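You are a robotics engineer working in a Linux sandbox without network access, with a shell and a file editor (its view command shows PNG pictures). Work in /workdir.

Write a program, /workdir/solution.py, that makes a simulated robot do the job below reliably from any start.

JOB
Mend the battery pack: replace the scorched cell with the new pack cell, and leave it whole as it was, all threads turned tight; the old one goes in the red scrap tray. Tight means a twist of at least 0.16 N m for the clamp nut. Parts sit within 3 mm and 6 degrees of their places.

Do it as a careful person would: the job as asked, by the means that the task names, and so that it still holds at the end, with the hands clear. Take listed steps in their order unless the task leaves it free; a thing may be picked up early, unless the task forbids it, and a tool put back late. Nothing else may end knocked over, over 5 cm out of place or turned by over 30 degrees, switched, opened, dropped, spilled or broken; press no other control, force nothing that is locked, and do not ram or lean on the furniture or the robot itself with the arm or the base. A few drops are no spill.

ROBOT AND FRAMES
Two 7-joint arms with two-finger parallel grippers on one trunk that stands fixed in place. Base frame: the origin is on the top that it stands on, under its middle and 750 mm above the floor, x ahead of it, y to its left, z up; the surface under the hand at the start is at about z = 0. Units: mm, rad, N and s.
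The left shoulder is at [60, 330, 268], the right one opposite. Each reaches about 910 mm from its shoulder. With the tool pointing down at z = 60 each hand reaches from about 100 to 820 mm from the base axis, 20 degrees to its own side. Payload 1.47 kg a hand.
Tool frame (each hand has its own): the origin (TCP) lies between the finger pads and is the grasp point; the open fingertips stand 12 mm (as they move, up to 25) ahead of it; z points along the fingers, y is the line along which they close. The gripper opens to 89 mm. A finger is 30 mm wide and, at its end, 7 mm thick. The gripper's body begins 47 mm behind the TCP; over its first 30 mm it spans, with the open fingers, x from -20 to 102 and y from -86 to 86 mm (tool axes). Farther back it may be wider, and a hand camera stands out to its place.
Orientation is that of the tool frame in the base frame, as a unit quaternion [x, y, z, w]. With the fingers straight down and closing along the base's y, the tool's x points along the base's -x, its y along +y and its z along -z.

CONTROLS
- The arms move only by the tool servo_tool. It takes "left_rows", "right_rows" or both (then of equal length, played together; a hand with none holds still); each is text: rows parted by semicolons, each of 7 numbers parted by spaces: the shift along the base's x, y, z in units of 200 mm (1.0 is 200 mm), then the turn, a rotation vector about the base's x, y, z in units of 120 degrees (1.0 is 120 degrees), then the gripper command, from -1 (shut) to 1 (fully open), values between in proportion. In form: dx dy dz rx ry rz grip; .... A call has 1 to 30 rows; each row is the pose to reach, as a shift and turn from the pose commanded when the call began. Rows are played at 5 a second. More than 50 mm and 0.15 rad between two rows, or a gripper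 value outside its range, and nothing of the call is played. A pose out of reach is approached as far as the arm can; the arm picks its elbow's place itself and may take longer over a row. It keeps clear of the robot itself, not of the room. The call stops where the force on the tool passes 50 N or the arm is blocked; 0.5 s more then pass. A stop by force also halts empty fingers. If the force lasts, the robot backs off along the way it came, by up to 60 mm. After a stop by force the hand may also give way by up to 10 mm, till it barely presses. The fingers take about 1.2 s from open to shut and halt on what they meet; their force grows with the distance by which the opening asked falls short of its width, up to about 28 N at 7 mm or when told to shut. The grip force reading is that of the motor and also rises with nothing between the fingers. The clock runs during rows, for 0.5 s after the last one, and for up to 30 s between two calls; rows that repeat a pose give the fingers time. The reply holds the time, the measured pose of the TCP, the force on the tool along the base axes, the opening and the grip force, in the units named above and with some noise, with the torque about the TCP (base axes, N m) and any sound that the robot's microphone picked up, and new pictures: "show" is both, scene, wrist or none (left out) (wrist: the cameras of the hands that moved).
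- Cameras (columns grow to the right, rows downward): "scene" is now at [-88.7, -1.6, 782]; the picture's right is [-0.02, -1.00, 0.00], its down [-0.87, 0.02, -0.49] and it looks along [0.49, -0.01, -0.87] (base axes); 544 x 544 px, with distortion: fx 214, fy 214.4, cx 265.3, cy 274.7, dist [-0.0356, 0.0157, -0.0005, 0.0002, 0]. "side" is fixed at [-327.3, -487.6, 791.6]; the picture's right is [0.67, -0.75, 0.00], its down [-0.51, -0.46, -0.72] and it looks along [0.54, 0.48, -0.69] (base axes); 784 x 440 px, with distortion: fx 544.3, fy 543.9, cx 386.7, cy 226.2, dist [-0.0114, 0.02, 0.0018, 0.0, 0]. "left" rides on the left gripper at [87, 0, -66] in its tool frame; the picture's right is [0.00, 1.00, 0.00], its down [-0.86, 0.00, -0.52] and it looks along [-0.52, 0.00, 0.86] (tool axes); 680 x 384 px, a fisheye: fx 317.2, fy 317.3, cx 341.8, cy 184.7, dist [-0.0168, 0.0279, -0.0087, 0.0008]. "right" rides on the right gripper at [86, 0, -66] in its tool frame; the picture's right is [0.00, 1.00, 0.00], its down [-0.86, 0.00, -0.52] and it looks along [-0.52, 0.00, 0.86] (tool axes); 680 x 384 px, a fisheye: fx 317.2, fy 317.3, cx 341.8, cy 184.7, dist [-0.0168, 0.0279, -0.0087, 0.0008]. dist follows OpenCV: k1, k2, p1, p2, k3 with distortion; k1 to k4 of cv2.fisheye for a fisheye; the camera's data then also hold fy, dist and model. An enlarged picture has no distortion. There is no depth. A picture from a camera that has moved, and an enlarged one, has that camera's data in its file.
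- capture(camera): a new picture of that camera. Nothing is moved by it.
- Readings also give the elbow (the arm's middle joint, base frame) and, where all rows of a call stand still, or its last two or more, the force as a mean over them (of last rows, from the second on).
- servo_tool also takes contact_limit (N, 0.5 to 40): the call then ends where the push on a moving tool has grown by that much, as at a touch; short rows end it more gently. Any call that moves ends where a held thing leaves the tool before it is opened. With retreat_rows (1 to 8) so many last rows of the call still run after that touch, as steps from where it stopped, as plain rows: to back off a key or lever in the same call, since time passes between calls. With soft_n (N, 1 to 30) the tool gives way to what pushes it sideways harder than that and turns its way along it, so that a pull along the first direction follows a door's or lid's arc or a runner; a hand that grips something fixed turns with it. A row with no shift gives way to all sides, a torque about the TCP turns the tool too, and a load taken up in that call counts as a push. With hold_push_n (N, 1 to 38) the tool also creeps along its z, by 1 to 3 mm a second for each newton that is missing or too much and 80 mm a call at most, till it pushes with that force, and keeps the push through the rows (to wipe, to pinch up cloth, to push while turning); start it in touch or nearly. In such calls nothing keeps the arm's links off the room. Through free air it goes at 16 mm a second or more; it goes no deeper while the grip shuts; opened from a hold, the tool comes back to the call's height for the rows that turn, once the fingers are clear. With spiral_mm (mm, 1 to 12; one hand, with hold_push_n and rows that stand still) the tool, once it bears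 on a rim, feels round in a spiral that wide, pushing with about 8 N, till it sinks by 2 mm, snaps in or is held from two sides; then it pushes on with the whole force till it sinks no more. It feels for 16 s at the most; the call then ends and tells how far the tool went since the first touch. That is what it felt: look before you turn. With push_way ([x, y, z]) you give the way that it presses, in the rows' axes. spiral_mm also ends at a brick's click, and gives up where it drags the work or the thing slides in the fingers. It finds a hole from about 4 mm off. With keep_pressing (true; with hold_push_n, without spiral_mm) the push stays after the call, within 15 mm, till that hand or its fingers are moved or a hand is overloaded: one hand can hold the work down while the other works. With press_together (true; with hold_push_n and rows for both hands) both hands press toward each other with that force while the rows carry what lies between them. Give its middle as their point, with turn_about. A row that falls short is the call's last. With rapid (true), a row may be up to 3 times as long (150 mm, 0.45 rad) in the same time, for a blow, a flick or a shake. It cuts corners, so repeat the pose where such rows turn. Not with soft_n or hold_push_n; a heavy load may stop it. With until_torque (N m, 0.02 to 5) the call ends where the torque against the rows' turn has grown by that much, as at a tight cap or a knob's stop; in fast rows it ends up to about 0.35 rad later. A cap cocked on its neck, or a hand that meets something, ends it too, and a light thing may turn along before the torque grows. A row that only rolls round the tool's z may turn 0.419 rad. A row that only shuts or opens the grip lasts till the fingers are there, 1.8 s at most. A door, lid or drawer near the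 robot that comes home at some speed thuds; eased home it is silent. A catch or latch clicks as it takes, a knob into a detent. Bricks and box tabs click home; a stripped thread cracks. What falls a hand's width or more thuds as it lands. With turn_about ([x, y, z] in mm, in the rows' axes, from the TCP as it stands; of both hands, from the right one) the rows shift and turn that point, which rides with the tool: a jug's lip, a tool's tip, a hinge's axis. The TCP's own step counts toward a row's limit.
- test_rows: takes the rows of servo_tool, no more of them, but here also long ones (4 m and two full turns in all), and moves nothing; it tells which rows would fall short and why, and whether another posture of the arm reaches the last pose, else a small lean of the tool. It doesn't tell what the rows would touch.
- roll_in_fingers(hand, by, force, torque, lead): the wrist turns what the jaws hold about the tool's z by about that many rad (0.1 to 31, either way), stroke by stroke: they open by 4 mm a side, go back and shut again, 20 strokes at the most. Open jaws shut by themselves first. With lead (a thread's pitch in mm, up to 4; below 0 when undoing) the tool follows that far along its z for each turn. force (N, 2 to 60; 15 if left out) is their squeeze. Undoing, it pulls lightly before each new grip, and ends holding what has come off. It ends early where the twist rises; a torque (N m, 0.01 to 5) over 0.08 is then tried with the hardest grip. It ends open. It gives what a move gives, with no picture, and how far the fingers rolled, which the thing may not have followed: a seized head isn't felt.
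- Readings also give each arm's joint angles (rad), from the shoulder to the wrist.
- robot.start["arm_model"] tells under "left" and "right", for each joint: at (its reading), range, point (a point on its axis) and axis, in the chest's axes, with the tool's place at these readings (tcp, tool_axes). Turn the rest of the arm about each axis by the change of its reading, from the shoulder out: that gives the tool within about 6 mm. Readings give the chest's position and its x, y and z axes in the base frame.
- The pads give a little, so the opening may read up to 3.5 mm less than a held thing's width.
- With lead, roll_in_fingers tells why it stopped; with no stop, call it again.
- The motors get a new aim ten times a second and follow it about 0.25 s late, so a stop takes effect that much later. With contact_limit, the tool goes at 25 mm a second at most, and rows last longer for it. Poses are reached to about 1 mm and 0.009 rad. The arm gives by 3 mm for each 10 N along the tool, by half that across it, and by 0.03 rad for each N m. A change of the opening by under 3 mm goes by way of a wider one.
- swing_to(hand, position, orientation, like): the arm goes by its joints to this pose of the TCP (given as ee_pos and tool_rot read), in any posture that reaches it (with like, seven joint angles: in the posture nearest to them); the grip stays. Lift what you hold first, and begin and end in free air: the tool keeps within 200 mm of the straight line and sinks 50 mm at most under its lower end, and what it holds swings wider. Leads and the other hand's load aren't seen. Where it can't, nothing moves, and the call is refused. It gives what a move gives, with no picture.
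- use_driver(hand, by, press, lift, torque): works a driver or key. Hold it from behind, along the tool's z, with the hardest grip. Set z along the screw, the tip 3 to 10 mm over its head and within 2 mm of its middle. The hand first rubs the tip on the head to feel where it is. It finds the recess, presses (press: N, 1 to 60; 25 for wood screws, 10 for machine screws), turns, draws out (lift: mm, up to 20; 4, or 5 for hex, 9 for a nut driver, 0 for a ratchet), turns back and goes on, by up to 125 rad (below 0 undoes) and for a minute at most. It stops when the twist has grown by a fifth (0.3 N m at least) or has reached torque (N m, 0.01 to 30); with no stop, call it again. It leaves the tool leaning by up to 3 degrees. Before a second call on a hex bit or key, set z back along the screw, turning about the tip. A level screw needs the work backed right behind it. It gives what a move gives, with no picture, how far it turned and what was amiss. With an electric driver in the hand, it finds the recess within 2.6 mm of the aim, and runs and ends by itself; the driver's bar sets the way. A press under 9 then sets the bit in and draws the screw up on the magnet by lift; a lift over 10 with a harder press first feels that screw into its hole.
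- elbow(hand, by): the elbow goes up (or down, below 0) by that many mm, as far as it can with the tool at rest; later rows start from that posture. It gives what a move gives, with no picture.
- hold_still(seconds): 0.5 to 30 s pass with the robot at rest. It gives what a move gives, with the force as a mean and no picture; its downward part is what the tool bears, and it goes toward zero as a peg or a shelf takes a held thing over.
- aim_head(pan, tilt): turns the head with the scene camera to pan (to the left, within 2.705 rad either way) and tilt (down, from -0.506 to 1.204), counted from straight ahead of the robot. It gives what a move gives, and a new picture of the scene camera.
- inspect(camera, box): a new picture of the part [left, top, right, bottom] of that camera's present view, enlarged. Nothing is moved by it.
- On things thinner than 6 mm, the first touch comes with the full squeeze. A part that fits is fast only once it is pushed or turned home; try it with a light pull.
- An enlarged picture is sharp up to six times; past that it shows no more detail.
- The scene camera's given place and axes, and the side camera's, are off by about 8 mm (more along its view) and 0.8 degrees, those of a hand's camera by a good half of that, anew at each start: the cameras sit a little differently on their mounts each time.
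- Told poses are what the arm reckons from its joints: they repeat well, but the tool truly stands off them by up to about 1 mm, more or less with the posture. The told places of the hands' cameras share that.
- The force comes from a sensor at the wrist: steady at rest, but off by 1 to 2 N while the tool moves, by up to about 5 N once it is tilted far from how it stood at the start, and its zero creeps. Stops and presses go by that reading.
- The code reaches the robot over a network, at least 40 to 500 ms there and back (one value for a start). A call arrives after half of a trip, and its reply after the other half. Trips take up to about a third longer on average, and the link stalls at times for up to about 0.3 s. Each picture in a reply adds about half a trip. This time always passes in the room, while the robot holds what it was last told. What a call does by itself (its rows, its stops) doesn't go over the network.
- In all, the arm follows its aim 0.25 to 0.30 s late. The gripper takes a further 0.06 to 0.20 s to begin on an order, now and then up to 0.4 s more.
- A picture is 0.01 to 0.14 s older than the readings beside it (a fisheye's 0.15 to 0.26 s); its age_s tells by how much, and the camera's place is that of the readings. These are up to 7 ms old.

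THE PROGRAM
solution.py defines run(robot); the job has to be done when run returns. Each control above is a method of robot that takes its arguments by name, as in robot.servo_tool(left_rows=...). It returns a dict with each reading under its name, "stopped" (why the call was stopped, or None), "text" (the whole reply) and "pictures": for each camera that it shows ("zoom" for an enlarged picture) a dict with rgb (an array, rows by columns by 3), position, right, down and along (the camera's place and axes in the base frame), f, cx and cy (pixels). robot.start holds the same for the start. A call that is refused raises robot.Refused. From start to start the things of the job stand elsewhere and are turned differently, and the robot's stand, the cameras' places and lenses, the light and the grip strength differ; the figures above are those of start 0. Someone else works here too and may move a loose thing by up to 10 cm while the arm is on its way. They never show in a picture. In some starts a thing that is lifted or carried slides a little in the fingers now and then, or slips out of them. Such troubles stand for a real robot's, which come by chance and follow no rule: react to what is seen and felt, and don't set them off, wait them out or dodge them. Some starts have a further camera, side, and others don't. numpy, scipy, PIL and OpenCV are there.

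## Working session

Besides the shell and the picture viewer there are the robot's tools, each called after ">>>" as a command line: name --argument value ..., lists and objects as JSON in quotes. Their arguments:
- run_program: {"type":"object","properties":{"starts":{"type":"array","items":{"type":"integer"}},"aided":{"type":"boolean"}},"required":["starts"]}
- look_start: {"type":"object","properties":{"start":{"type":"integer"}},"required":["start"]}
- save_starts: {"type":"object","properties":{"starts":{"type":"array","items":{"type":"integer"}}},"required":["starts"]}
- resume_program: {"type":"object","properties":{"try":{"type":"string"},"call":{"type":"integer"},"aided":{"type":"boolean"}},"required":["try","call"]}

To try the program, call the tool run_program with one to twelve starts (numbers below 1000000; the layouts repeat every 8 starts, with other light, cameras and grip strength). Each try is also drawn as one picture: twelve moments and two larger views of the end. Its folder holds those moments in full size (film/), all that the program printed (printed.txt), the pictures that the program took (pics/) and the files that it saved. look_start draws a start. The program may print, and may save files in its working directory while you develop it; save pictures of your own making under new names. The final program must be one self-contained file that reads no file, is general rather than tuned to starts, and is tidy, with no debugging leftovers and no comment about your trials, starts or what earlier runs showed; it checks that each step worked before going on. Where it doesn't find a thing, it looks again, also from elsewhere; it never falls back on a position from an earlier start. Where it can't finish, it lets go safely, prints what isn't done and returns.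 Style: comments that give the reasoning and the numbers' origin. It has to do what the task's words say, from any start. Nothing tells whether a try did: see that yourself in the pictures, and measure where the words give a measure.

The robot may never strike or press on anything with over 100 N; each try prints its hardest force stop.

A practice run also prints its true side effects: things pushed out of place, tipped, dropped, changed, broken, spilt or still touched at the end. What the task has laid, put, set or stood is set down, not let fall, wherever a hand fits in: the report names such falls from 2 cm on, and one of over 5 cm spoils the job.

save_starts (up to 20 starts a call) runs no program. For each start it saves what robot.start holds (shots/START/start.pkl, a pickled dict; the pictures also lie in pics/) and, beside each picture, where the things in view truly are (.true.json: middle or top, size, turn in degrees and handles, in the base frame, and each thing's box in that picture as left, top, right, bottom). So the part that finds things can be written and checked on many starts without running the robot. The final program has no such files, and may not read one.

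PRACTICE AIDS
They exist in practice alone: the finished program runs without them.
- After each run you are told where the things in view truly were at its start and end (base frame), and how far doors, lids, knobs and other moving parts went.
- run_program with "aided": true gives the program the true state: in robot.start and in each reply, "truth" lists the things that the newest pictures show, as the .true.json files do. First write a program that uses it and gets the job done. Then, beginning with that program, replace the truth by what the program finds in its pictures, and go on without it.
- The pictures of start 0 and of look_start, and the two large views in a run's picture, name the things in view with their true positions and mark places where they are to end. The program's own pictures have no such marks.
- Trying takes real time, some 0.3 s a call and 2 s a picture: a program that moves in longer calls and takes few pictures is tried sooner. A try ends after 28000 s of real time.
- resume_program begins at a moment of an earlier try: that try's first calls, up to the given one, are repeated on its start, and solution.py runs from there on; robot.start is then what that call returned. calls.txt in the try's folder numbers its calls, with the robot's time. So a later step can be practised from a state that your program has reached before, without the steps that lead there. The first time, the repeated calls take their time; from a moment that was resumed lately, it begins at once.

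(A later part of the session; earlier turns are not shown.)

View /workdir/m.png

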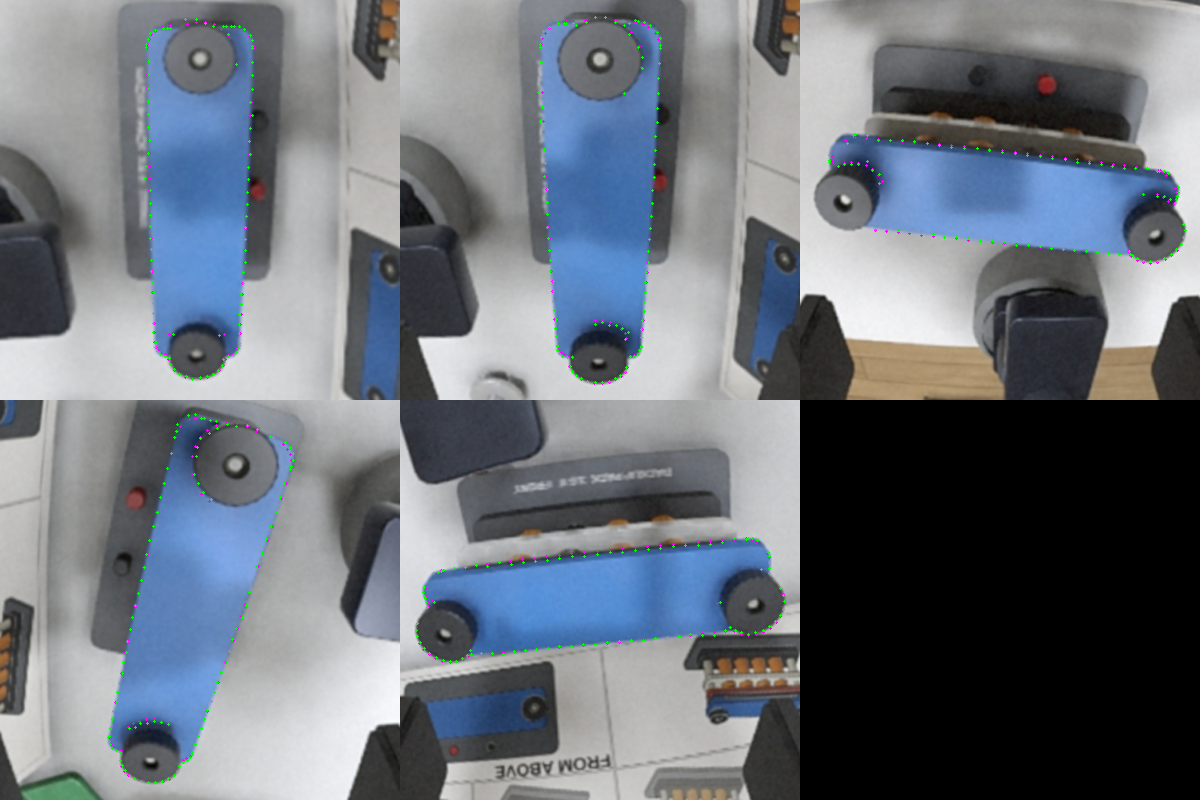

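```bash
cd /workdir && ls && cat build.sh && cat src/a_parts.py && cat src/b_sight.py
```

```text
a1.py
build.sh
col.py
e.py
fix.pkl
geo.py
kin.py
lib0.py
m.png
m2.png
meas.py
mont.py
off.py
ortho.py
pics
pr.sh
qplot.py
runs
shots
sol.py
solution.py
src
start0
summ.py
t1.py
cd /workdir; cat src/*.py > ${1:-sol.py}
"""Mend the battery pack.

The pack is a stack on two threaded posts: four cells in a spacer, then a bus
bar, a pad, a board and a lid, clamped by two nuts. The program takes the nuts
and the plates off and parks them on free table, stands the scorched cell in the
red tray, puts the new one in its place and builds the stack up again.

Each thing is looked at just before it is touched and measured again in the
fingers before it is fitted, since things may be moved, slide or slip out.
Lengths are in mm and angles in rad, in the base frame unless said otherwise.
"""
from collections import namedtuple

import cv2
import numpy as np
from scipy.spatial.transform import Rotation

UP = np.array([0.0, 0.0, 1.0])
DEG = np.pi / 180


class Stuck(Exception):
    """The job cannot go on."""


class Slipped(Exception):
    """The part in work has left the fingers."""


def wrap(angle, period=2 * np.pi):
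    return (angle + period / 2) % period - period / 2


def at(place, z):
    return np.array([place[0], place[1], z], float)


def towards(heading):
    return np.array([np.cos(heading), np.sin(heading), 0.0])


def apart(a, b):
    return float(np.hypot(a[0] - b[0], a[1] - b[1]))


# ------------------------------------------------------------------ the parts

class Shape(namedtuple('Shape', 'length width corner')):
    """A rectangle with round corners; a disc where all of it is corner."""

    def distance(self, x, y):
        """Signed distance from the outline, negative inside."""
        a = np.abs(x) - self.length / 2 + self.corner
        b = np.abs(y) - self.width / 2 + self.corner
        outside = np.hypot(np.maximum(a, 0), np.maximum(b, 0))
        return outside + np.minimum(np.maximum(a, b), 0) - self.corner

    def outline(self):
        """Points round the outline, and the outward direction at each."""
        half = np.array([self.length / 2 - self.corner, self.width / 2 - self.corner, 0])
        normals = [towards(a) for a in np.arange(7.5, 360, 15) * DEG]
        cores = [np.sign(n) * half for n in normals]
        for along, across, spacing in ((0, 1, 5), (1, 0, 2)):
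            for s in np.linspace(-1, 1, int(2 * half[along] / spacing)):
                for side in (-1, 1):
                    normals.append(side * np.eye(3)[across])
                    cores.append((normals[-1] + s * np.eye(3)[along]) * half)
        return np.array(cores) + self.corner * np.array(normals), np.array(normals)


def disc(diameter):
    return Shape(diameter, diameter, diameter / 2)


# A thing's pose is (x, y, z, heading, pitch, roll): the middle of its top face
# and the turn of its long axis. It is described to the cameras in two ways.
# A Patch serves the rough search: at height z the colour fills the band `has`
# and is missing from the band `lacks` (distances from the shape's outline).
# A Rim serves the exact fit: the outline of a face of that colour at (x, z),
# with an upright wall of the same colour reaching `wall` below it.
Patch = namedtuple('Patch', 'colour shape z has lacks', defaults=(0, (-99, 0), (1, 7)))
Rim = namedtuple('Rim', 'colour shape wall x z', defaults=(0, 0, 0))


class Thing:
    def __init__(self, name, shape, height, patches, rims, seat=None):
        self.name, self.shape, self.height = name, shape, height
        self.patches, self.rims = patches, rims
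        self.round = shape.length == shape.width
        self.seat = seat        # height of its top when it is in the pack
        self.station = 0.0      # its place along the pack
        self.in_pack = seat is not None
        self.pose = None        # where it was last seen or put


# Sizes and heights are those of the parts themselves.
POST = 64.0                     # the posts stand this far from the pack's middle
POST_TOP = 118.0
SPACER_TOP = 64.0
CELL_STATIONS = (-39.0, -13.0, 13.0, 39.0)
PITCH = 1.0                     # of the posts' thread
TRAY_FLOOR = 4.0
CELL_CAP = disc(14)             # the white end of a sound cell
NUT_RIM = Rim('black', disc(26), 15)


def plate(name, colour, shape, height, seat):
    return Thing(name, shape, height, [Patch(colour, shape)], [Rim(colour, shape, height)], seat)


def make_plates():
    """The plates from the lowest up. The board is known by its green print."""
    green = Shape(102, 29, 0.5)
    return [plate('bus bar', 'orange', Shape(146, 18, 4), 6, 81),
            plate('pressure pad', 'red', Shape(146, 26, 6), 8, 89),
            Thing('protection board', Shape(146, 34, 7), 8, [Patch('green', green)],
                  [Rim('green', green, z=0.5)], 97),
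            plate('lid', 'blue', Shape(150, 40, 8), 10, 107)]


def make_nut(name, station):
    # Seen aslant, the wall widens the black blot by up to 7 mm.
    nut = Thing(name, disc(26), 15, [Patch('black', disc(26), -7, (-99, 0), (7, 12))], [NUT_RIM], 122)
    nut.station = station
    return nut


def make_new_cell():
    patches = [Patch('orange', CELL_CAP, 0, (0, 2), (-99, -1)),
               Patch('orange', disc(18), -58, (-99, -2), (3, 9))]
    cell = Thing('new cell', disc(18), 65, patches, [Rim('pale', CELL_CAP), Rim('orange', disc(18), 65)], 75)
    cell.in_pack = False
    return cell


def make_scorched_cell():
    patches = [Patch('burnt', disc(18), z, (-99, -1), (2, 8)) for z in (0, -62)]
    return Thing('scorched cell', disc(18), 65, patches, [Rim('burnt', disc(18), 65)], 75)


def make_spacer():
    shape = Shape(146, 34, 6)
    rims = [Rim('pale', shape, 8)] + [Rim('pale', CELL_CAP, 0, x, 11) for x in CELL_STATIONS]
    return Thing('spacer', shape, 8, [Patch('bright', shape, 0, (-6, 0))], rims, SPACER_TOP)


def make_tray():
    shape = Shape(130, 76, 8)
    return Thing('red tray', shape, 26, [Patch('red', shape, -8)], [Rim('red', shape, 24)])


# -------------------------------------------------------------------- seeing

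# Hue (degrees), saturation and value of each colour, once the picture is scaled
# so that the table is white with value 1. Hue hardly changes with the light.
COLOURS = {'red': ((-15, 13), (0.4, 1), (0.08, 9)),
           'orange': ((15, 55), (0.35, 1), (0.15, 9)),
           'green': ((105, 170), (0.25, 1), (0.05, 9)),
           'blue': ((205, 235), (0.45, 1), (0.15, 9)),
           'black': ((-60, 300), (0, 1), (0, 0.36)),
           'burnt': ((-60, 300), (0, 1), (0, 0.45)),
           'pale': ((-60, 300), (0, 0.3), (0.15, 9)),
           'table': ((-60, 300), (0, 0.2), (0.36, 9)),
           'bright': ((-60, 300), (0, 0.25), (0.62, 9))}


class View:
    """A picture and the camera that took it.

    `fix` is how the camera truly sits on its mount: a turn and a shift in its
    own axes. `white` is taken from the picture unless it is given.
    """

    def __init__(self, picture, fix=np.zeros(6), white=None):
        self.lens = picture
        rgb = picture['rgb'].astype(np.float32)
        self.white = self.white_of(rgb) if white is None else white
        self.rgb = cv2.GaussianBlur(rgb / self.white, (0, 0), 0.7)
        self.hsv = cv2.cvtColor(self.rgb, cv2.COLOR_RGB2HSV)
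        self.hsv[..., 0] = (self.hsv[..., 0] + 60) % 360 - 60
        self.masks = {}
        self.correct(fix)

    @staticmethod
    def white_of(rgb):
        """The table, the leaflet and the arms are the palest things in any wide view."""
        pixels = rgb[::3, ::3].reshape(-1, 3)
        pixels = pixels[pixels.max(1) < 250]
        paleness = pixels.min(1)
        low, high = np.percentile(paleness, [75, 95])
        return np.maximum(np.median(pixels[(paleness >= low) & (paleness <= high)], 0), 1)

    def correct(self, fix):
        told = np.array([self.lens[k] for k in ('right', 'down', 'along')], float).T
        self.axes = told @ Rotation.from_rotvec(fix[:3]).as_matrix()
        self.origin = np.array(self.lens['position']) + told @ fix[3:]

    def project(self, points):
        lens = self.lens
        q = (points - self.origin) @ self.axes
        xy = q[..., :2] / np.maximum(q[..., 2:], 1e-3)
        r = np.maximum(np.linalg.norm(xy, axis=-1, keepdims=True), 1e-9)
        if lens.get('model') == 'fisheye':
            t = np.arctan(r)
            xy = xy * t / r * np.polyval([*lens['dist'][::-1], 1], t * t)
        elif lens.get('dist') is not None:
            xy = xy * (1 + lens['dist'][0] * r ** 2 + lens['dist'][1] * r ** 4)
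        return xy * [lens['f'], lens.get('fy', lens['f'])] + [lens['cx'], lens['cy']]

    def mask(self, colour):
        if colour not in self.masks:
            low, high = np.array(COLOURS[colour]).T
            self.masks[colour] = ((self.hsv >= low) & (self.hsv <= high)).all(-1).astype(np.float32)
        return self.masks[colour]

    @staticmethod
    def read(image, pixels, outside=0.0):
        pixels = np.clip(pixels, -9, 9999).astype(np.float32)
        return cv2.remap(image, pixels, None, cv2.INTER_LINEAR, borderValue=[outside] * 3)

    def from_above(self, colour, centre, z, span, step, outside=0.0):
        """Where the level z shows that colour: a map by (x, y) round `centre`, and its places."""
        ticks = np.arange(-round(span / step), round(span / step) + 1) * step
        places = np.stack(np.meshgrid(centre[0] + ticks, centre[1] + ticks, z, indexing='ij'), -1)[:, :, 0]
        return self.read(self.mask(colour), self.project(places), outside), places

    def share(self, colour, centre, radius):
        """How much of a level square round that point shows the colour."""
        return float(self.from_above(colour, centre, centre[2], radius, radius / 6)[0].mean())


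def rough_poses(view, thing, centre, z, span, count=3):
    """The likeliest level poses of a thing with its top at z, within `span` of `centre`."""
    step = 1.0 if thing.shape.width < 20 and thing.round else 2.0
    size = int((thing.shape.length / 2 + 16) / step)
    x, y = np.mgrid[-size:size + 1, -size:size + 1] * step
    maps = [view.from_above(p.colour, centre, z + p.z, span + size * step, step) for p in thing.patches]
    headings = [0.0] if thing.round else np.arange(0, 180, 4) * DEG
    scores = []
    for heading in headings:
        c, s = np.cos(heading), np.sin(heading)
        score = 0
        for patch, (colour_map, _) in zip(thing.patches, maps):
            d = patch.shape.distance(c * x + s * y, c * y - s * x)
            has, lacks = ((d > low) & (d <= high) for low, high in (patch.has, patch.lacks))
            score += cv2.filter2D(colour_map, -1, has / has.sum() - lacks / lacks.sum())
        scores.append(score[size:-size, size:-size] / len(maps))
    scores, places = np.array(scores), maps[0][1][size:-size, size:-size]
    poses = []
    while len(poses) < count and scores.max() > 0.35:
        k, i, j = np.unravel_index(scores.argmax(), scores.shape)
        poses.append(np.array([*places[i, j, :2], z, headings[k], 0, 0]))
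        scores[:, np.linalg.norm(places - places[i, j], axis=-1) < 25] = 0
    return poses


def turn_of(pose):
    return Rotation.from_euler('ZYX', pose[3:6])


class Outline:
    """The rims of a thing as points that can be matched with a picture's edges."""

    def __init__(self, rims):
        parts = [(rim, *rim.shape.outline()) for rim in rims]
        self.points = np.vstack([points + [rim.x, 0, rim.z] for rim, points, _ in parts])
        self.normals = np.vstack([normals for _, _, normals in parts])
        self.walls = np.concatenate([[rim.wall] * len(points) for rim, points, _ in parts])
        self.colours = np.concatenate([[rim.colour] * len(points) for rim, points, _ in parts])

    def match(self, view, pose, reach):
        """Looks across the outline, `reach` mm either way, for the edge of the face.

        Returns the matched points (in the thing's frame), their edges in the
        picture, the edges' normals in mm per pixel, and the share that is in view.
        """
        turn = turn_of(pose)
        # Where a wall faces the camera, the colour ends at its foot.
        eye = turn.inv().apply(view.origin - pose[:3])
        facing = np.sum((eye - self.points) * self.normals, 1) > 0
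        local = self.points - np.outer(self.walls * facing, UP)
        world = turn.apply(local) + pose[:3]
        pixels = view.project(world)
        tangent = view.project(world + 0.1 * turn.apply(np.cross(UP, self.normals))) - pixels
        normal = tangent[:, ::-1] * [-1, 1] / (np.linalg.norm(tangent, axis=1, keepdims=True) + 1e-12)
        normal *= np.sign(np.sum(normal * (view.project(world + turn.apply(self.normals)) - pixels), 1))[:, None]
        scale = view.lens['f'] / np.linalg.norm(world - view.origin, axis=1)

        offsets = np.outer(np.maximum(reach * scale, 3.5), np.linspace(-1, 1, 33))
        lines = pixels[:, None] + offsets[..., None] * normal[:, None]
        # The root evens out the contrast of lit and shaded edges.
        profile = np.sqrt(view.read(view.rgb, lines))
        slope = np.linalg.norm(profile[:, 4:] - profile[:, :-4], axis=-1)
        own = np.zeros(offsets.shape, np.float32)
        for colour in set(self.colours):
            own[self.colours == colour] = view.read(view.mask(colour), lines[self.colours == colour])
        # Stacked parts give edges close together: the face's own is the first clear one from within.
        middle = slope[:, 1:-1]
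        peaks = (middle >= slope[:, :-2]) & (middle > slope[:, 2:]) & (np.cumsum(own, 1)[:, 1:-5] > 1.5)
        peaks &= middle > np.maximum(0.45 * np.where(peaks, middle, 0).max(1, keepdims=True), 0.04)
        rows, k = np.arange(len(local)), peaks.argmax(1)
        before, top, after = (slope[rows, k + i] for i in range(3))
        between = (before - after) / np.minimum(2 * (before - 2 * top + after), -1e-9)
        edges = pixels + normal * (offsets[rows, k + 3] + between * offsets[:, 17])[:, None]
        seen = ((lines >= 0) & (lines <= np.array(view.rgb.shape[1::-1]) - 1)).all((1, 2))
        good = seen & peaks.any(1)
        return local[good], edges[good], (normal / scale[:, None])[good]


def adjust(sightings, guess, spread, reaches=(4, 3, 2, 1.5, 1.5)):
    """Changes the numbers in `guess` until the outlines lie on the pictures' edges.

    `sightings(numbers)` lists (view, outline, pose); `spread` is how far each
    number may be off, 0 if it is known. Returns the numbers and the share of the
    outlines that then has an edge within 0.5 mm (or within 0.7 pixels).
    """
    numbers, spread = np.array(guess, float), np.array(spread, float)
    free = np.flatnonzero(spread)
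    for reach in reaches:
        matches = [outline.match(view, pose, reach) for view, outline, pose in sightings(numbers)]

        def misfit(values):
            return np.concatenate([
                np.sum((view.project(turn_of(pose).apply(local) + pose[:3]) - edges) * normals, 1)
                for (view, _, pose), (local, edges, normals) in zip(sightings(values), matches)])

        error = misfit(numbers)
        slopes = np.array([misfit(numbers + 1e-3 * spread * np.eye(len(spread))[i]) - error for i in free]).T * 1e3
        strayed, change = (numbers - guess)[free] / spread[free], np.zeros(len(free))
        # Least squares in which stray edges count less and less. Neighbouring
        # points err together, so each counts as if it were good to 0.7 mm only.
        for tolerance in reach / np.array([2, 4, 8]):
            weight = 2 / (1 + ((error + slopes @ change) / tolerance) ** 2)
            change = -np.linalg.solve((slopes.T * weight) @ slopes + np.eye(len(free)),
                                      (slopes.T * weight) @ error + strayed)
        numbers[free] += change * spread[free]
    pixel = np.concatenate([np.linalg.norm(normals, axis=1) for _, _, normals in matches])
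    close = np.abs(misfit(numbers)) < np.maximum(0.5, 0.7 * pixel)
    return numbers, close.sum() / sum(len(outline.points) for _, outline, _ in sightings(numbers))


def fit_pose(view, rims, guess, spread, **options):
    outline = Outline(rims)
    return adjust(lambda pose: [(view, outline, pose)], guess, spread, **options)
```

```bash
cd /workdir && cat a1.py && cat off.py && cat t1.py
```

```text
import numpy as np, cv2, time, json
T0=time.time()
from scipy.spatial.transform import Rotation as Rot
np.set_printoptions(precision=1,suppress=True,linewidth=200)
Z=np.array([0,0,1.]);rad=np.radians
DOWN=Rot.from_quat([0,1,0,0])
def rot(yaw,lean=0): return Rot.from_rotvec([0,0,yaw])*DOWN*Rot.from_rotvec([0,lean,0])
def wrap(a,p=2*np.pi): return (a+p/2)%p-p/2
class Lost(Exception): pass
class Quit(Exception): pass
LOG=[]
class Arm:
    def __init__(s,robot,side):
        s.robot=robot;s.side=side;s.take(robot.start);s.cp=s.p.copy();s.cR=s.R;s.g=88;s.yaw=0;s.lean=0;s.held=None
    def take(s,r):
        k=s.side+'_'
        s.r=r;s.p=np.array(r[k+'ee_pos']);s.R=Rot.from_quat(r[k+'tool_rot']);s.f=np.array(r.get(k+'mean force',r[k+'force']));s.t=np.array(r[k+'torque']);s.w=r[k+'gripper_width'];s.q=np.array(r[k+'joint angles'])
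    def path(s,ways,step=40,tstep=0.14,hold=0,**kw):
        rows=[];a=np.r_[s.cp,s.yaw,s.lean];g=s.g
        for w in ways:
            b=np.r_[w.get('p',a[:3]),w.get('yaw',a[3]),w.get('lean',a[4])];g=w.get('g',g)
            n=int(max(1,np.ceil(np.linalg.norm((b-a)[:3])/step),np.ceil(np.hypot(*(b-a)[3:])/tstep)))
            rows+=[(a+(b-a)*i/n,g) for i in range(1,n+1)];a=b
        rows+=[rows[-1]]*hold
        while rows:
            n=next((i for i,(v,g) in enumerate(rows) if i==30 or (abs(v[3]-s.yaw)>2.9 and tstep<0.15)),len(rows))
            now,rows=rows[:n],rows[n:]
            def turn(v): return Z*(v[3]-s.yaw) if tstep>0.15 else (rot(*v[3:])*s.cR.inv()).as_rotvec()
            txt=';'.join(' '.join('%.5f'%x for x in [*((v[:3]-s.cp)/200),*(turn(v)/rad(120)),np.clip(g/44.5-1,-1,1)]) for v,g in now)
            r=s.robot.servo_tool(**{s.side+'_rows':txt},**kw);s.take(r)
            v,s.g=now[-1];p0=s.cp;y0=s.yaw
            s.cR=Rot.from_rotvec(turn(v))*s.cR;s.cp=v[:3].copy();s.yaw,s.lean=v[3:]
            short=np.linalg.norm(s.p-s.cp)>4 or (s.R*s.cR.inv()).magnitude()>0.06
            print(s.robot._n,int(time.time()-T0),'t',r['time'],s.side[0],s.p,'yaw %.0f'%np.degrees(s.yaw),'e',s.p-s.cp,'f',s.f,'tq',s.t[2],'w',s.w,'gf',r[s.side+'_grasp_force'],'q',s.q,(r['stopped'] or '')[:100],[l for l in r['text'].split('\n') if not l.startswith(('left','right','chest','head','time','stopped'))] or '')
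            if r['stopped'] or short or 'hold_push_n' in kw:
                d=s.cp-p0
                if r['stopped'] and "row's line" in r['stopped'] and d@d>0: s.cp=p0+d*((s.p-p0)@d)/(d@d)
                else:
                    s.cp=s.p.copy();s.cR=s.R;y=s.R.apply([0,1,0]);m=(y0+s.yaw)/2;s.yaw=m+wrap(np.arctan2(-y[0],y[1])-m)
            if s.held and s.g==0 and s.w<8: print('TROUBLE lost',s.held,r['text'][-300:]);raise Lost
            if r['stopped']: return r
            if short and 'hold_push_n' not in kw: print('TROUBLE short');raise Quit
        return r
    def move(s,p=None,yaw=None,lean=None,g=None,**kw):
        return s.path([{k:v for k,v in dict(p=p,yaw=yaw,lean=lean,g=g).items() if v is not None}],**kw)
    def look(s,tag,box=None):
        r=s.robot.capture(camera=s.side) if box is None else s.robot.inspect(camera=s.side,box=box)
        s.truth=r.get('truth') or s.truth
        c=list(r['pictures'].values())[0];n='v%03d_%s'%(len(LOG),tag);LOG.append(n)
        cv2.imwrite(n+'.png',c['rgb'][...,::-1])
        json.dump({**{k:(v.tolist() if hasattr(v,'tolist') else v) for k,v in c.items() if k!='rgb'},'tcp':s.p.tolist(),'quat':s.R.as_quat().tolist(),'w':s.w,'truth':s.truth,'side':s.side},open(n+'.json','w'))
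        if s.held and box is None:
            t=s.find(s.held,s.p);print('   INHAND',tag,s.R.inv().apply(t['c']-s.p),'yaw %.0f'%np.degrees(wrap(rad(t['yaw'])-s.yaw)),'tilt',t['tilt'])
    def find(s,name,near):
        ts=[dict(t,c=np.array(t.get('centre',t.get('top')),float)) for t in s.truth if t['name']==name]
        if not ts: print('TROUBLE unseen',name);raise Quit
        return min(ts,key=lambda t:np.linalg.norm(t['c']-near))
def at(p,z): return np.array([p[0],p[1],z],float)
PLATES=[('pack lid',40,97,10),('protection board',34,89,8),('pressure pad',26,81,8),('copper bus bar',18,75,6)]
GATE=[(165,-190),(225,-300),(260,-360)]
def run(robot):
    L=Arm(robot,'left');R=Arm(robot,'right')
    try: job(robot,L,R)
    except (Lost,Quit):
        for A in (L,R):
            n=A.held;A.held=None
            if n:
                robot.hold_still(seconds=2);A.look('lost');print([t for t in A.truth if t['name']==n])
                print([t for t in robot.capture(camera='scene')['truth'] if t['name']==n])
    print(' '*2000)
def job(robot,L,R):
    robot.aim_head(pan=0,tilt=1.2)
    L.move([400,330,400],rad(90))
    R.path([dict(p=[400,-330,380],yaw=rad(-90)),dict(p=[330,-370,300],yaw=rad(-180))],hold=1);R.look('survey')
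    tray=R.find('red scrap tray',R.p)
    T=robot.capture(camera='scene')['truth']
    for b in ([150,215,250,315],[220,215,320,315],[300,190,420,310]): robot.inspect(camera='scene',box=b)
    R.truth=T;P=R.find('battery pack base',R.p);C=P['c'];Y=rad(P['yaw']);cell=R.find('pack cell',np.array([200,330,0]))['c']
    def pack(A,tag):
        nonlocal C,Y,U
        A.look(tag);t=A.find('battery pack base',C)
        if np.linalg.norm(t['c']-C)>5: print('TROUBLE pack moved',C,t['c'])
        C=t['c'];Y=rad(t['yaw']);U=np.array([np.cos(Y),np.sin(Y),0])
    U=None
    for A,sg in ((L,1),(R,-1)):
        y0=Y+np.pi*(sg>0)
        A.path([dict(p=[220,sg*200,310],yaw=y0+sg*0.5),dict(p=at(C,260),yaw=y0)],hold=1);pack(A,'cal0'+A.side)
        for k,dy in enumerate((0,1.45,2.9,-1.45)):
            A.move(at(C,195),y0+sg*dy,hold=1);pack(A,'cal%d'%(k+1)+A.side)
        if A is L: L.path([dict(p=at(C,260),yaw=y0),dict(p=[220,200,310]),dict(p=[330,330,330],yaw=rad(150))])
    S=rad(270)
    def out(spot,z=155): R.path([dict(p=at(g,z),yaw=rad(-90)) for g in GATE]+[dict(p=at(spot,z))],hold=1)
    def back(p,yaw,z=155): R.path([dict(p=at(g,z),yaw=rad(-90)) for g in GATE[::-1]]+[dict(p=p,yaw=yaw)],hold=1)
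    def put(spot,z,w,tag):
        R.look('carried_'+tag);R.move(at(spot,z+12));R.move(at(spot,z-4),step=2,contact_limit=3);R.held=None;R.move(g=w+9);R.move(at(spot,z+70),hold=1);R.look('parked_'+tag)
    def get(name,spot,z,w,tag,round=False):
        out(spot);R.move(at(spot,z+90),g=w+16,hold=1)
        for k in range(3):
            R.look('fetch_'+tag);t=R.find(name,at(spot,z-20))
            moved=np.linalg.norm((t['c']-at(spot,0))[:2])>8
            if moved: print('TROUBLE moved',name,spot,t)
            spot=t['c'];yaw=R.yaw if round else R.yaw+wrap(rad(t['yaw'])-R.yaw,np.pi);z=t['foot_top_z'][0]+(28 if round else 26.3)
            if k and not moved: break
            R.move(at(spot,z+(90 if moved else 35)),yaw,hold=1)
        R.move(at(spot,z+20),yaw);R.move(at(spot,z),step=4,contact_limit=4);R.move(g=0);R.held=name
        R.move(at(spot,z+30),step=15,hold=1);R.look('held_'+tag)
        if round: R.look('heldz_'+tag,[270,180,410,320])
        R.move(at(spot,155))
    def off(A):
        t=A.find(A.held,A.p);return (t['c']-A.p)*[1,1,0]
    nuts=[(340,-470),(410,-470)]
    for k,s in enumerate((1,-1)):
        if k: back(at(C,195),Y)
        else: R.move(at(C,195),Y,hold=1)
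        pack(R,'nuts%d'%k);N=C+64*s*U
        R.move(at(N,170),Y-S/2-0.15,g=36);R.move(at(N,134),step=10,contact_limit=4)
        for j in range(9):
            R.path(([dict(g=34),dict(yaw=R.yaw-S)] if j else [])+[dict(g=0),dict(p=R.cp+Z*0.75,yaw=R.yaw+(0 if j else S))],tstep=0.4)
        R.move(at(N,160),step=3,contact_limit=4);R.held='clamp nut';R.look('held_nut');R.look('heldz_nut',[270,180,410,320])
        out(nuts[k]);put(nuts[k],28,26,'nut')
    piles=[(325,-360),(400,-360)];hs=[0,10,0,8]
    for k,(name,w,z,h) in enumerate(PLATES):
        tag=name.split()[-1];back(at(C,195),Y,170);pack(R,'top_'+tag)
        R.move(at(C,z+45),Y,g=w+7);R.move(at(C,z+25.9),step=4,contact_limit=4);R.move(g=0);R.held=name
        R.move(at(C,155),step=8,hold=1);R.look('held_'+tag);out(piles[k//2]);put(piles[k//2],26+hs[k],w,tag)
    back(at(C,195),Y,170);pack(R,'top_cells');b=R.find('scorched cell',C)['c'];slot=13*(2*round(((b-C)@U/13-1)/2)+1);print('slot',slot)
    R.move(at(C,155),Y,g=26,hold=1);pack(R,'near_cells');b=C+slot*U
    R.move(at(b,150));R.move(at(b,110));R.move(at(b,90.5),step=4,contact_limit=4);R.move(g=0);R.held='scorched cell';R.move(at(b,165),step=10);R.move(at(b,210),hold=1);R.look('held_old')
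    a=rad(tray['yaw']);ax=np.array([[np.cos(a),np.sin(a),0],[-np.sin(a),np.cos(a),0]]);print(tray)
    spot=max((tray['c']+np.array([i*35,j*14])@ax for i in(-1,1) for j in(-1,1)),key=lambda p:np.hypot(p[0]-60,p[1]+330))
    R.path([dict(p=[165,-190,210]),dict(p=[225,-290,170],yaw=rad(-140)),dict(p=at(spot,135),yaw=rad(-190))],hold=1);R.look('carried_old')
    R.move(at(spot,96));R.move(at(spot,80),step=2,contact_limit=2);R.held=None;R.move(g=32);R.move(at(spot,150),hold=1);R.look('parked_old');R.move([330,-370,300],rad(-180),hold=1);R.look('survey2')
    ln=rad(-15);o=lambda:-rot(L.yaw,ln).apply([0,0,25])
    L.move(at(cell,200),rad(180),ln,g=40,hold=1)
    for k in range(3):
        L.look('new');t=L.find('pack cell',cell);moved=np.linalg.norm(t['c']-cell)>5;cell=t['c']
        if moved: print('TROUBLE moved',t)
        if k and not moved: break
        L.move(at(cell,125),hold=1)
    L.move(at(cell,80)+o());L.move(at(cell,57)+o(),contact_limit=3,step=5);L.move(g=0);L.held='pack cell'
    L.move(at(cell,110)+o(),step=10,hold=1);L.look('held_new');L.look('heldz_new',[230,100,450,320])
    L.path([dict(p=at(cell,200)),dict(p=[175,190,215],yaw=Y+np.pi),dict(p=at(C+[35,0,0],215))],hold=1);pack(L,'hole');b=C+slot*U
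    L.move(at(b,190)+o(),Y+np.pi);L.move(at(b,135)+o(),hold=1);L.look('over_new');L.look('overz_new',[230,100,450,320])
    def insert(A,p,slack):
        for k in range(3):
            A.move(p,step=2,contact_limit=5+2*k)
            if A.p[2]<p[2]+slack: return
            print('TROUBLE stuck',A.held,k)
            if k==1: A.move(hold=2,hold_push_n=8,spiral_mm=3,push_way=[0,0,-1]);p=at(A.cp,p[2])
        raise Quit
    insert(L,at(b,69.5)+o(),3);L.held=None;L.move(g=25);L.move(at(b,190),hold=1);L.look('done_new')
    L.path([dict(p=at(C,260),lean=0),dict(p=[220,200,310]),dict(p=[330,330,330],yaw=rad(150))])
    R.move([260,-360,200],rad(-90))
    for k,(name,w,z,h) in list(enumerate(PLATES))[::-1]:
        tag=name.split()[-1];get(name,piles[k//2],26+hs[k],w,tag);back(at(C+[45,0,0],185),Y);pack(R,'beside_'+tag);p=C-off(R)
        R.move(at(p,150),Y,hold=1);R.look('over_'+tag);insert(R,at(p,z+23),7);R.held=None;R.move(g=w+7);R.move(at(C,195),hold=1);pack(R,'done_'+tag)
    for k,s in enumerate((-1,1)):
        get('clamp nut',nuts[k],28,26,'nut',True);back(at(C+[45,0,0],195),Y,170);pack(R,'beside_nut');N=C+64*s*U
        R.move(at(N,170),Y+S/2-0.15);R.move(at(N,152),hold=1);R.look('over_nut');R.look('overz_nut',[270,180,410,320]);p=N-off(R)
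        R.move(at(p,152));R.move(at(p,138),step=1,contact_limit=3);R.held=None;R.move(R.cp-Z)
        for j in range(14):
            if j: R.path([dict(g=34),dict(yaw=R.yaw+S,p=at(N,R.cp[2])),dict(g=0)],tstep=0.4)
            r=R.move(R.cp-Z*0.75,R.yaw-S,tstep=0.4,until_torque=0.15)
            if r['stopped']: break
        R.path([dict(g=34),dict(yaw=Y+1),dict(g=0)],tstep=0.4)
        for j in range(16):
            R.move(yaw=R.yaw-0.12)
            if R.t[2]>0.25: break
        R.move(g=36);R.move(at(N,170));R.move(at(C,195),Y,hold=1);pack(R,'done_nut');print(R.find('clamp nut',N))
    print('FINISHED')
import glob,sys,time,json,numpy as np,cv2
from PIL import Image
import geo
from sol import *
np.set_printoptions(precision=2,suppress=True,linewidth=200)
def pics(s,tag): return [geo.load(f) for f in sorted(glob.glob(f'runs/016_start{s}/v???_{tag}.png'))]
def true(c,name,near=None):
    ts=[t for t in c['truth'] if t['name']==name];near=c['tcp'] if near is None else near
    t=min(ts,key=lambda t:np.linalg.norm(np.array(t['centre'])-near));return np.array([*t['centre'][:2],t['foot_top_z'][1],t['yaw']*DEG,0,0])
def diff(p,t): return np.r_[p[:3]-t[:3],wrap(p[3]-t[3],np.pi)/DEG,p[4:]/DEG]
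def draw(v,rims,pose,size=400):
    o=Outline(rims);l,e,n=o.match(v,pose,1.5);u=v.project(turn_of(pose).apply(l)+pose[:3]);a=v.project(turn_of(pose).apply(np.vstack([o.points,l]))+pose[:3])
    c=(a.min(0)+a.max(0))/2;k=size/(np.ptp(a,axis=0).max()+24)
    M=np.array([[k,0,size/2-k*c[0]],[0,k,size/2-k*c[1]]]);im=cv2.warpAffine((np.clip(v.rgb/1.3,0,1)**0.7*255).astype(np.uint8),M,(size,size),flags=cv2.INTER_CUBIC)
    for p in u: cv2.circle(im,tuple(np.round(M@[*p,1]).astype(int)),1,(255,0,255),-1)
    for p in e: cv2.circle(im,tuple(np.round(M@[*p,1]).astype(int)),1,(0,255,0),-1)
    return im
def sheet(ims,cols=4):
    ims=ims+[np.zeros_like(ims[0])]*(-len(ims)%cols)
    Image.fromarray(np.vstack([np.hstack(ims[i:i+cols]) for i in range(0,len(ims),cols)])).save('m.png')
from off import *
import pickle
lid=make_plates()[3];nuts=[NUT_RIM._replace(x=x,z=15) for x in (-POST,POST)]
ims=[];FIX={}
for s in (16,18,19,20,21,23):
  for side in ('left','right'):
    cs=pics(s,'cal?'+side);vs=[View(c) for c in cs];t=true(cs[0],'pack lid');t0=time.time();ps=[]
    for v in vs:
        p=rough_poses(v,lid,t,107,40)[0];p,q=fit_pose(v,lid.rims+nuts,p,[5,5,5,.1,0,0],reaches=(6,4,3,2,1.5));ps.append(p)
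        if s==18 and side=='right': print(diff(p,t),q);ims.append(draw(v,lid.rims+nuts,p))
    o=Outline(lid.rims+nuts)
    seen=[v.project(turn_of(p).apply(o.points)+p[:3]) for v,p in zip(vs,[np.r_[p[:3],ps[0][3]+wrap(p[3]-ps[0][3],np.pi),0,0] for p in ps])]
    from scipy.optimize import least_squares
    sp=np.array([.008]*3+[4]*3)
    def res(x):
        for v in vs: v.correct(x[:6])
        P=Rotation.from_euler('Z',x[8]).apply(o.points)+at(x[6:8],107)
        return np.r_[np.concatenate([(v.project(P)-u).ravel() for v,u in zip(vs,seen)])*.2,x[:6]/sp]
    x=least_squares(res,np.r_[np.zeros(6),ps[0][[0,1,3]]]).x
    def sg(x):
        for v in vs: v.correct(x[6:])
        return [(v,o,x[:6]) for v in vs]
    y,q=adjust(sg,np.r_[x[6:8],107,x[8],0,0,x[:6]],np.r_[5,5,0,.1,0,0,sp],reaches=(2,1.5,1.5));sg(y);FIX[s,side]=y[6:]
    print(s,side,diff(y[:6],t)[:4],'fix',y[6:9]/DEG,y[9:],'q %.2f'%q,'first',x[:3]/DEG,x[3:6],'%.1fs'%(time.time()-t0))
    print('    ',*[diff(fit_pose(v,lid.rims+nuts,y[:6],[5,5,5,.1,0,0])[0],y[:6])[:4] for v in vs])
pickle.dump(FIX,open('fix.pkl','wb'));sheet(ims,3)
```

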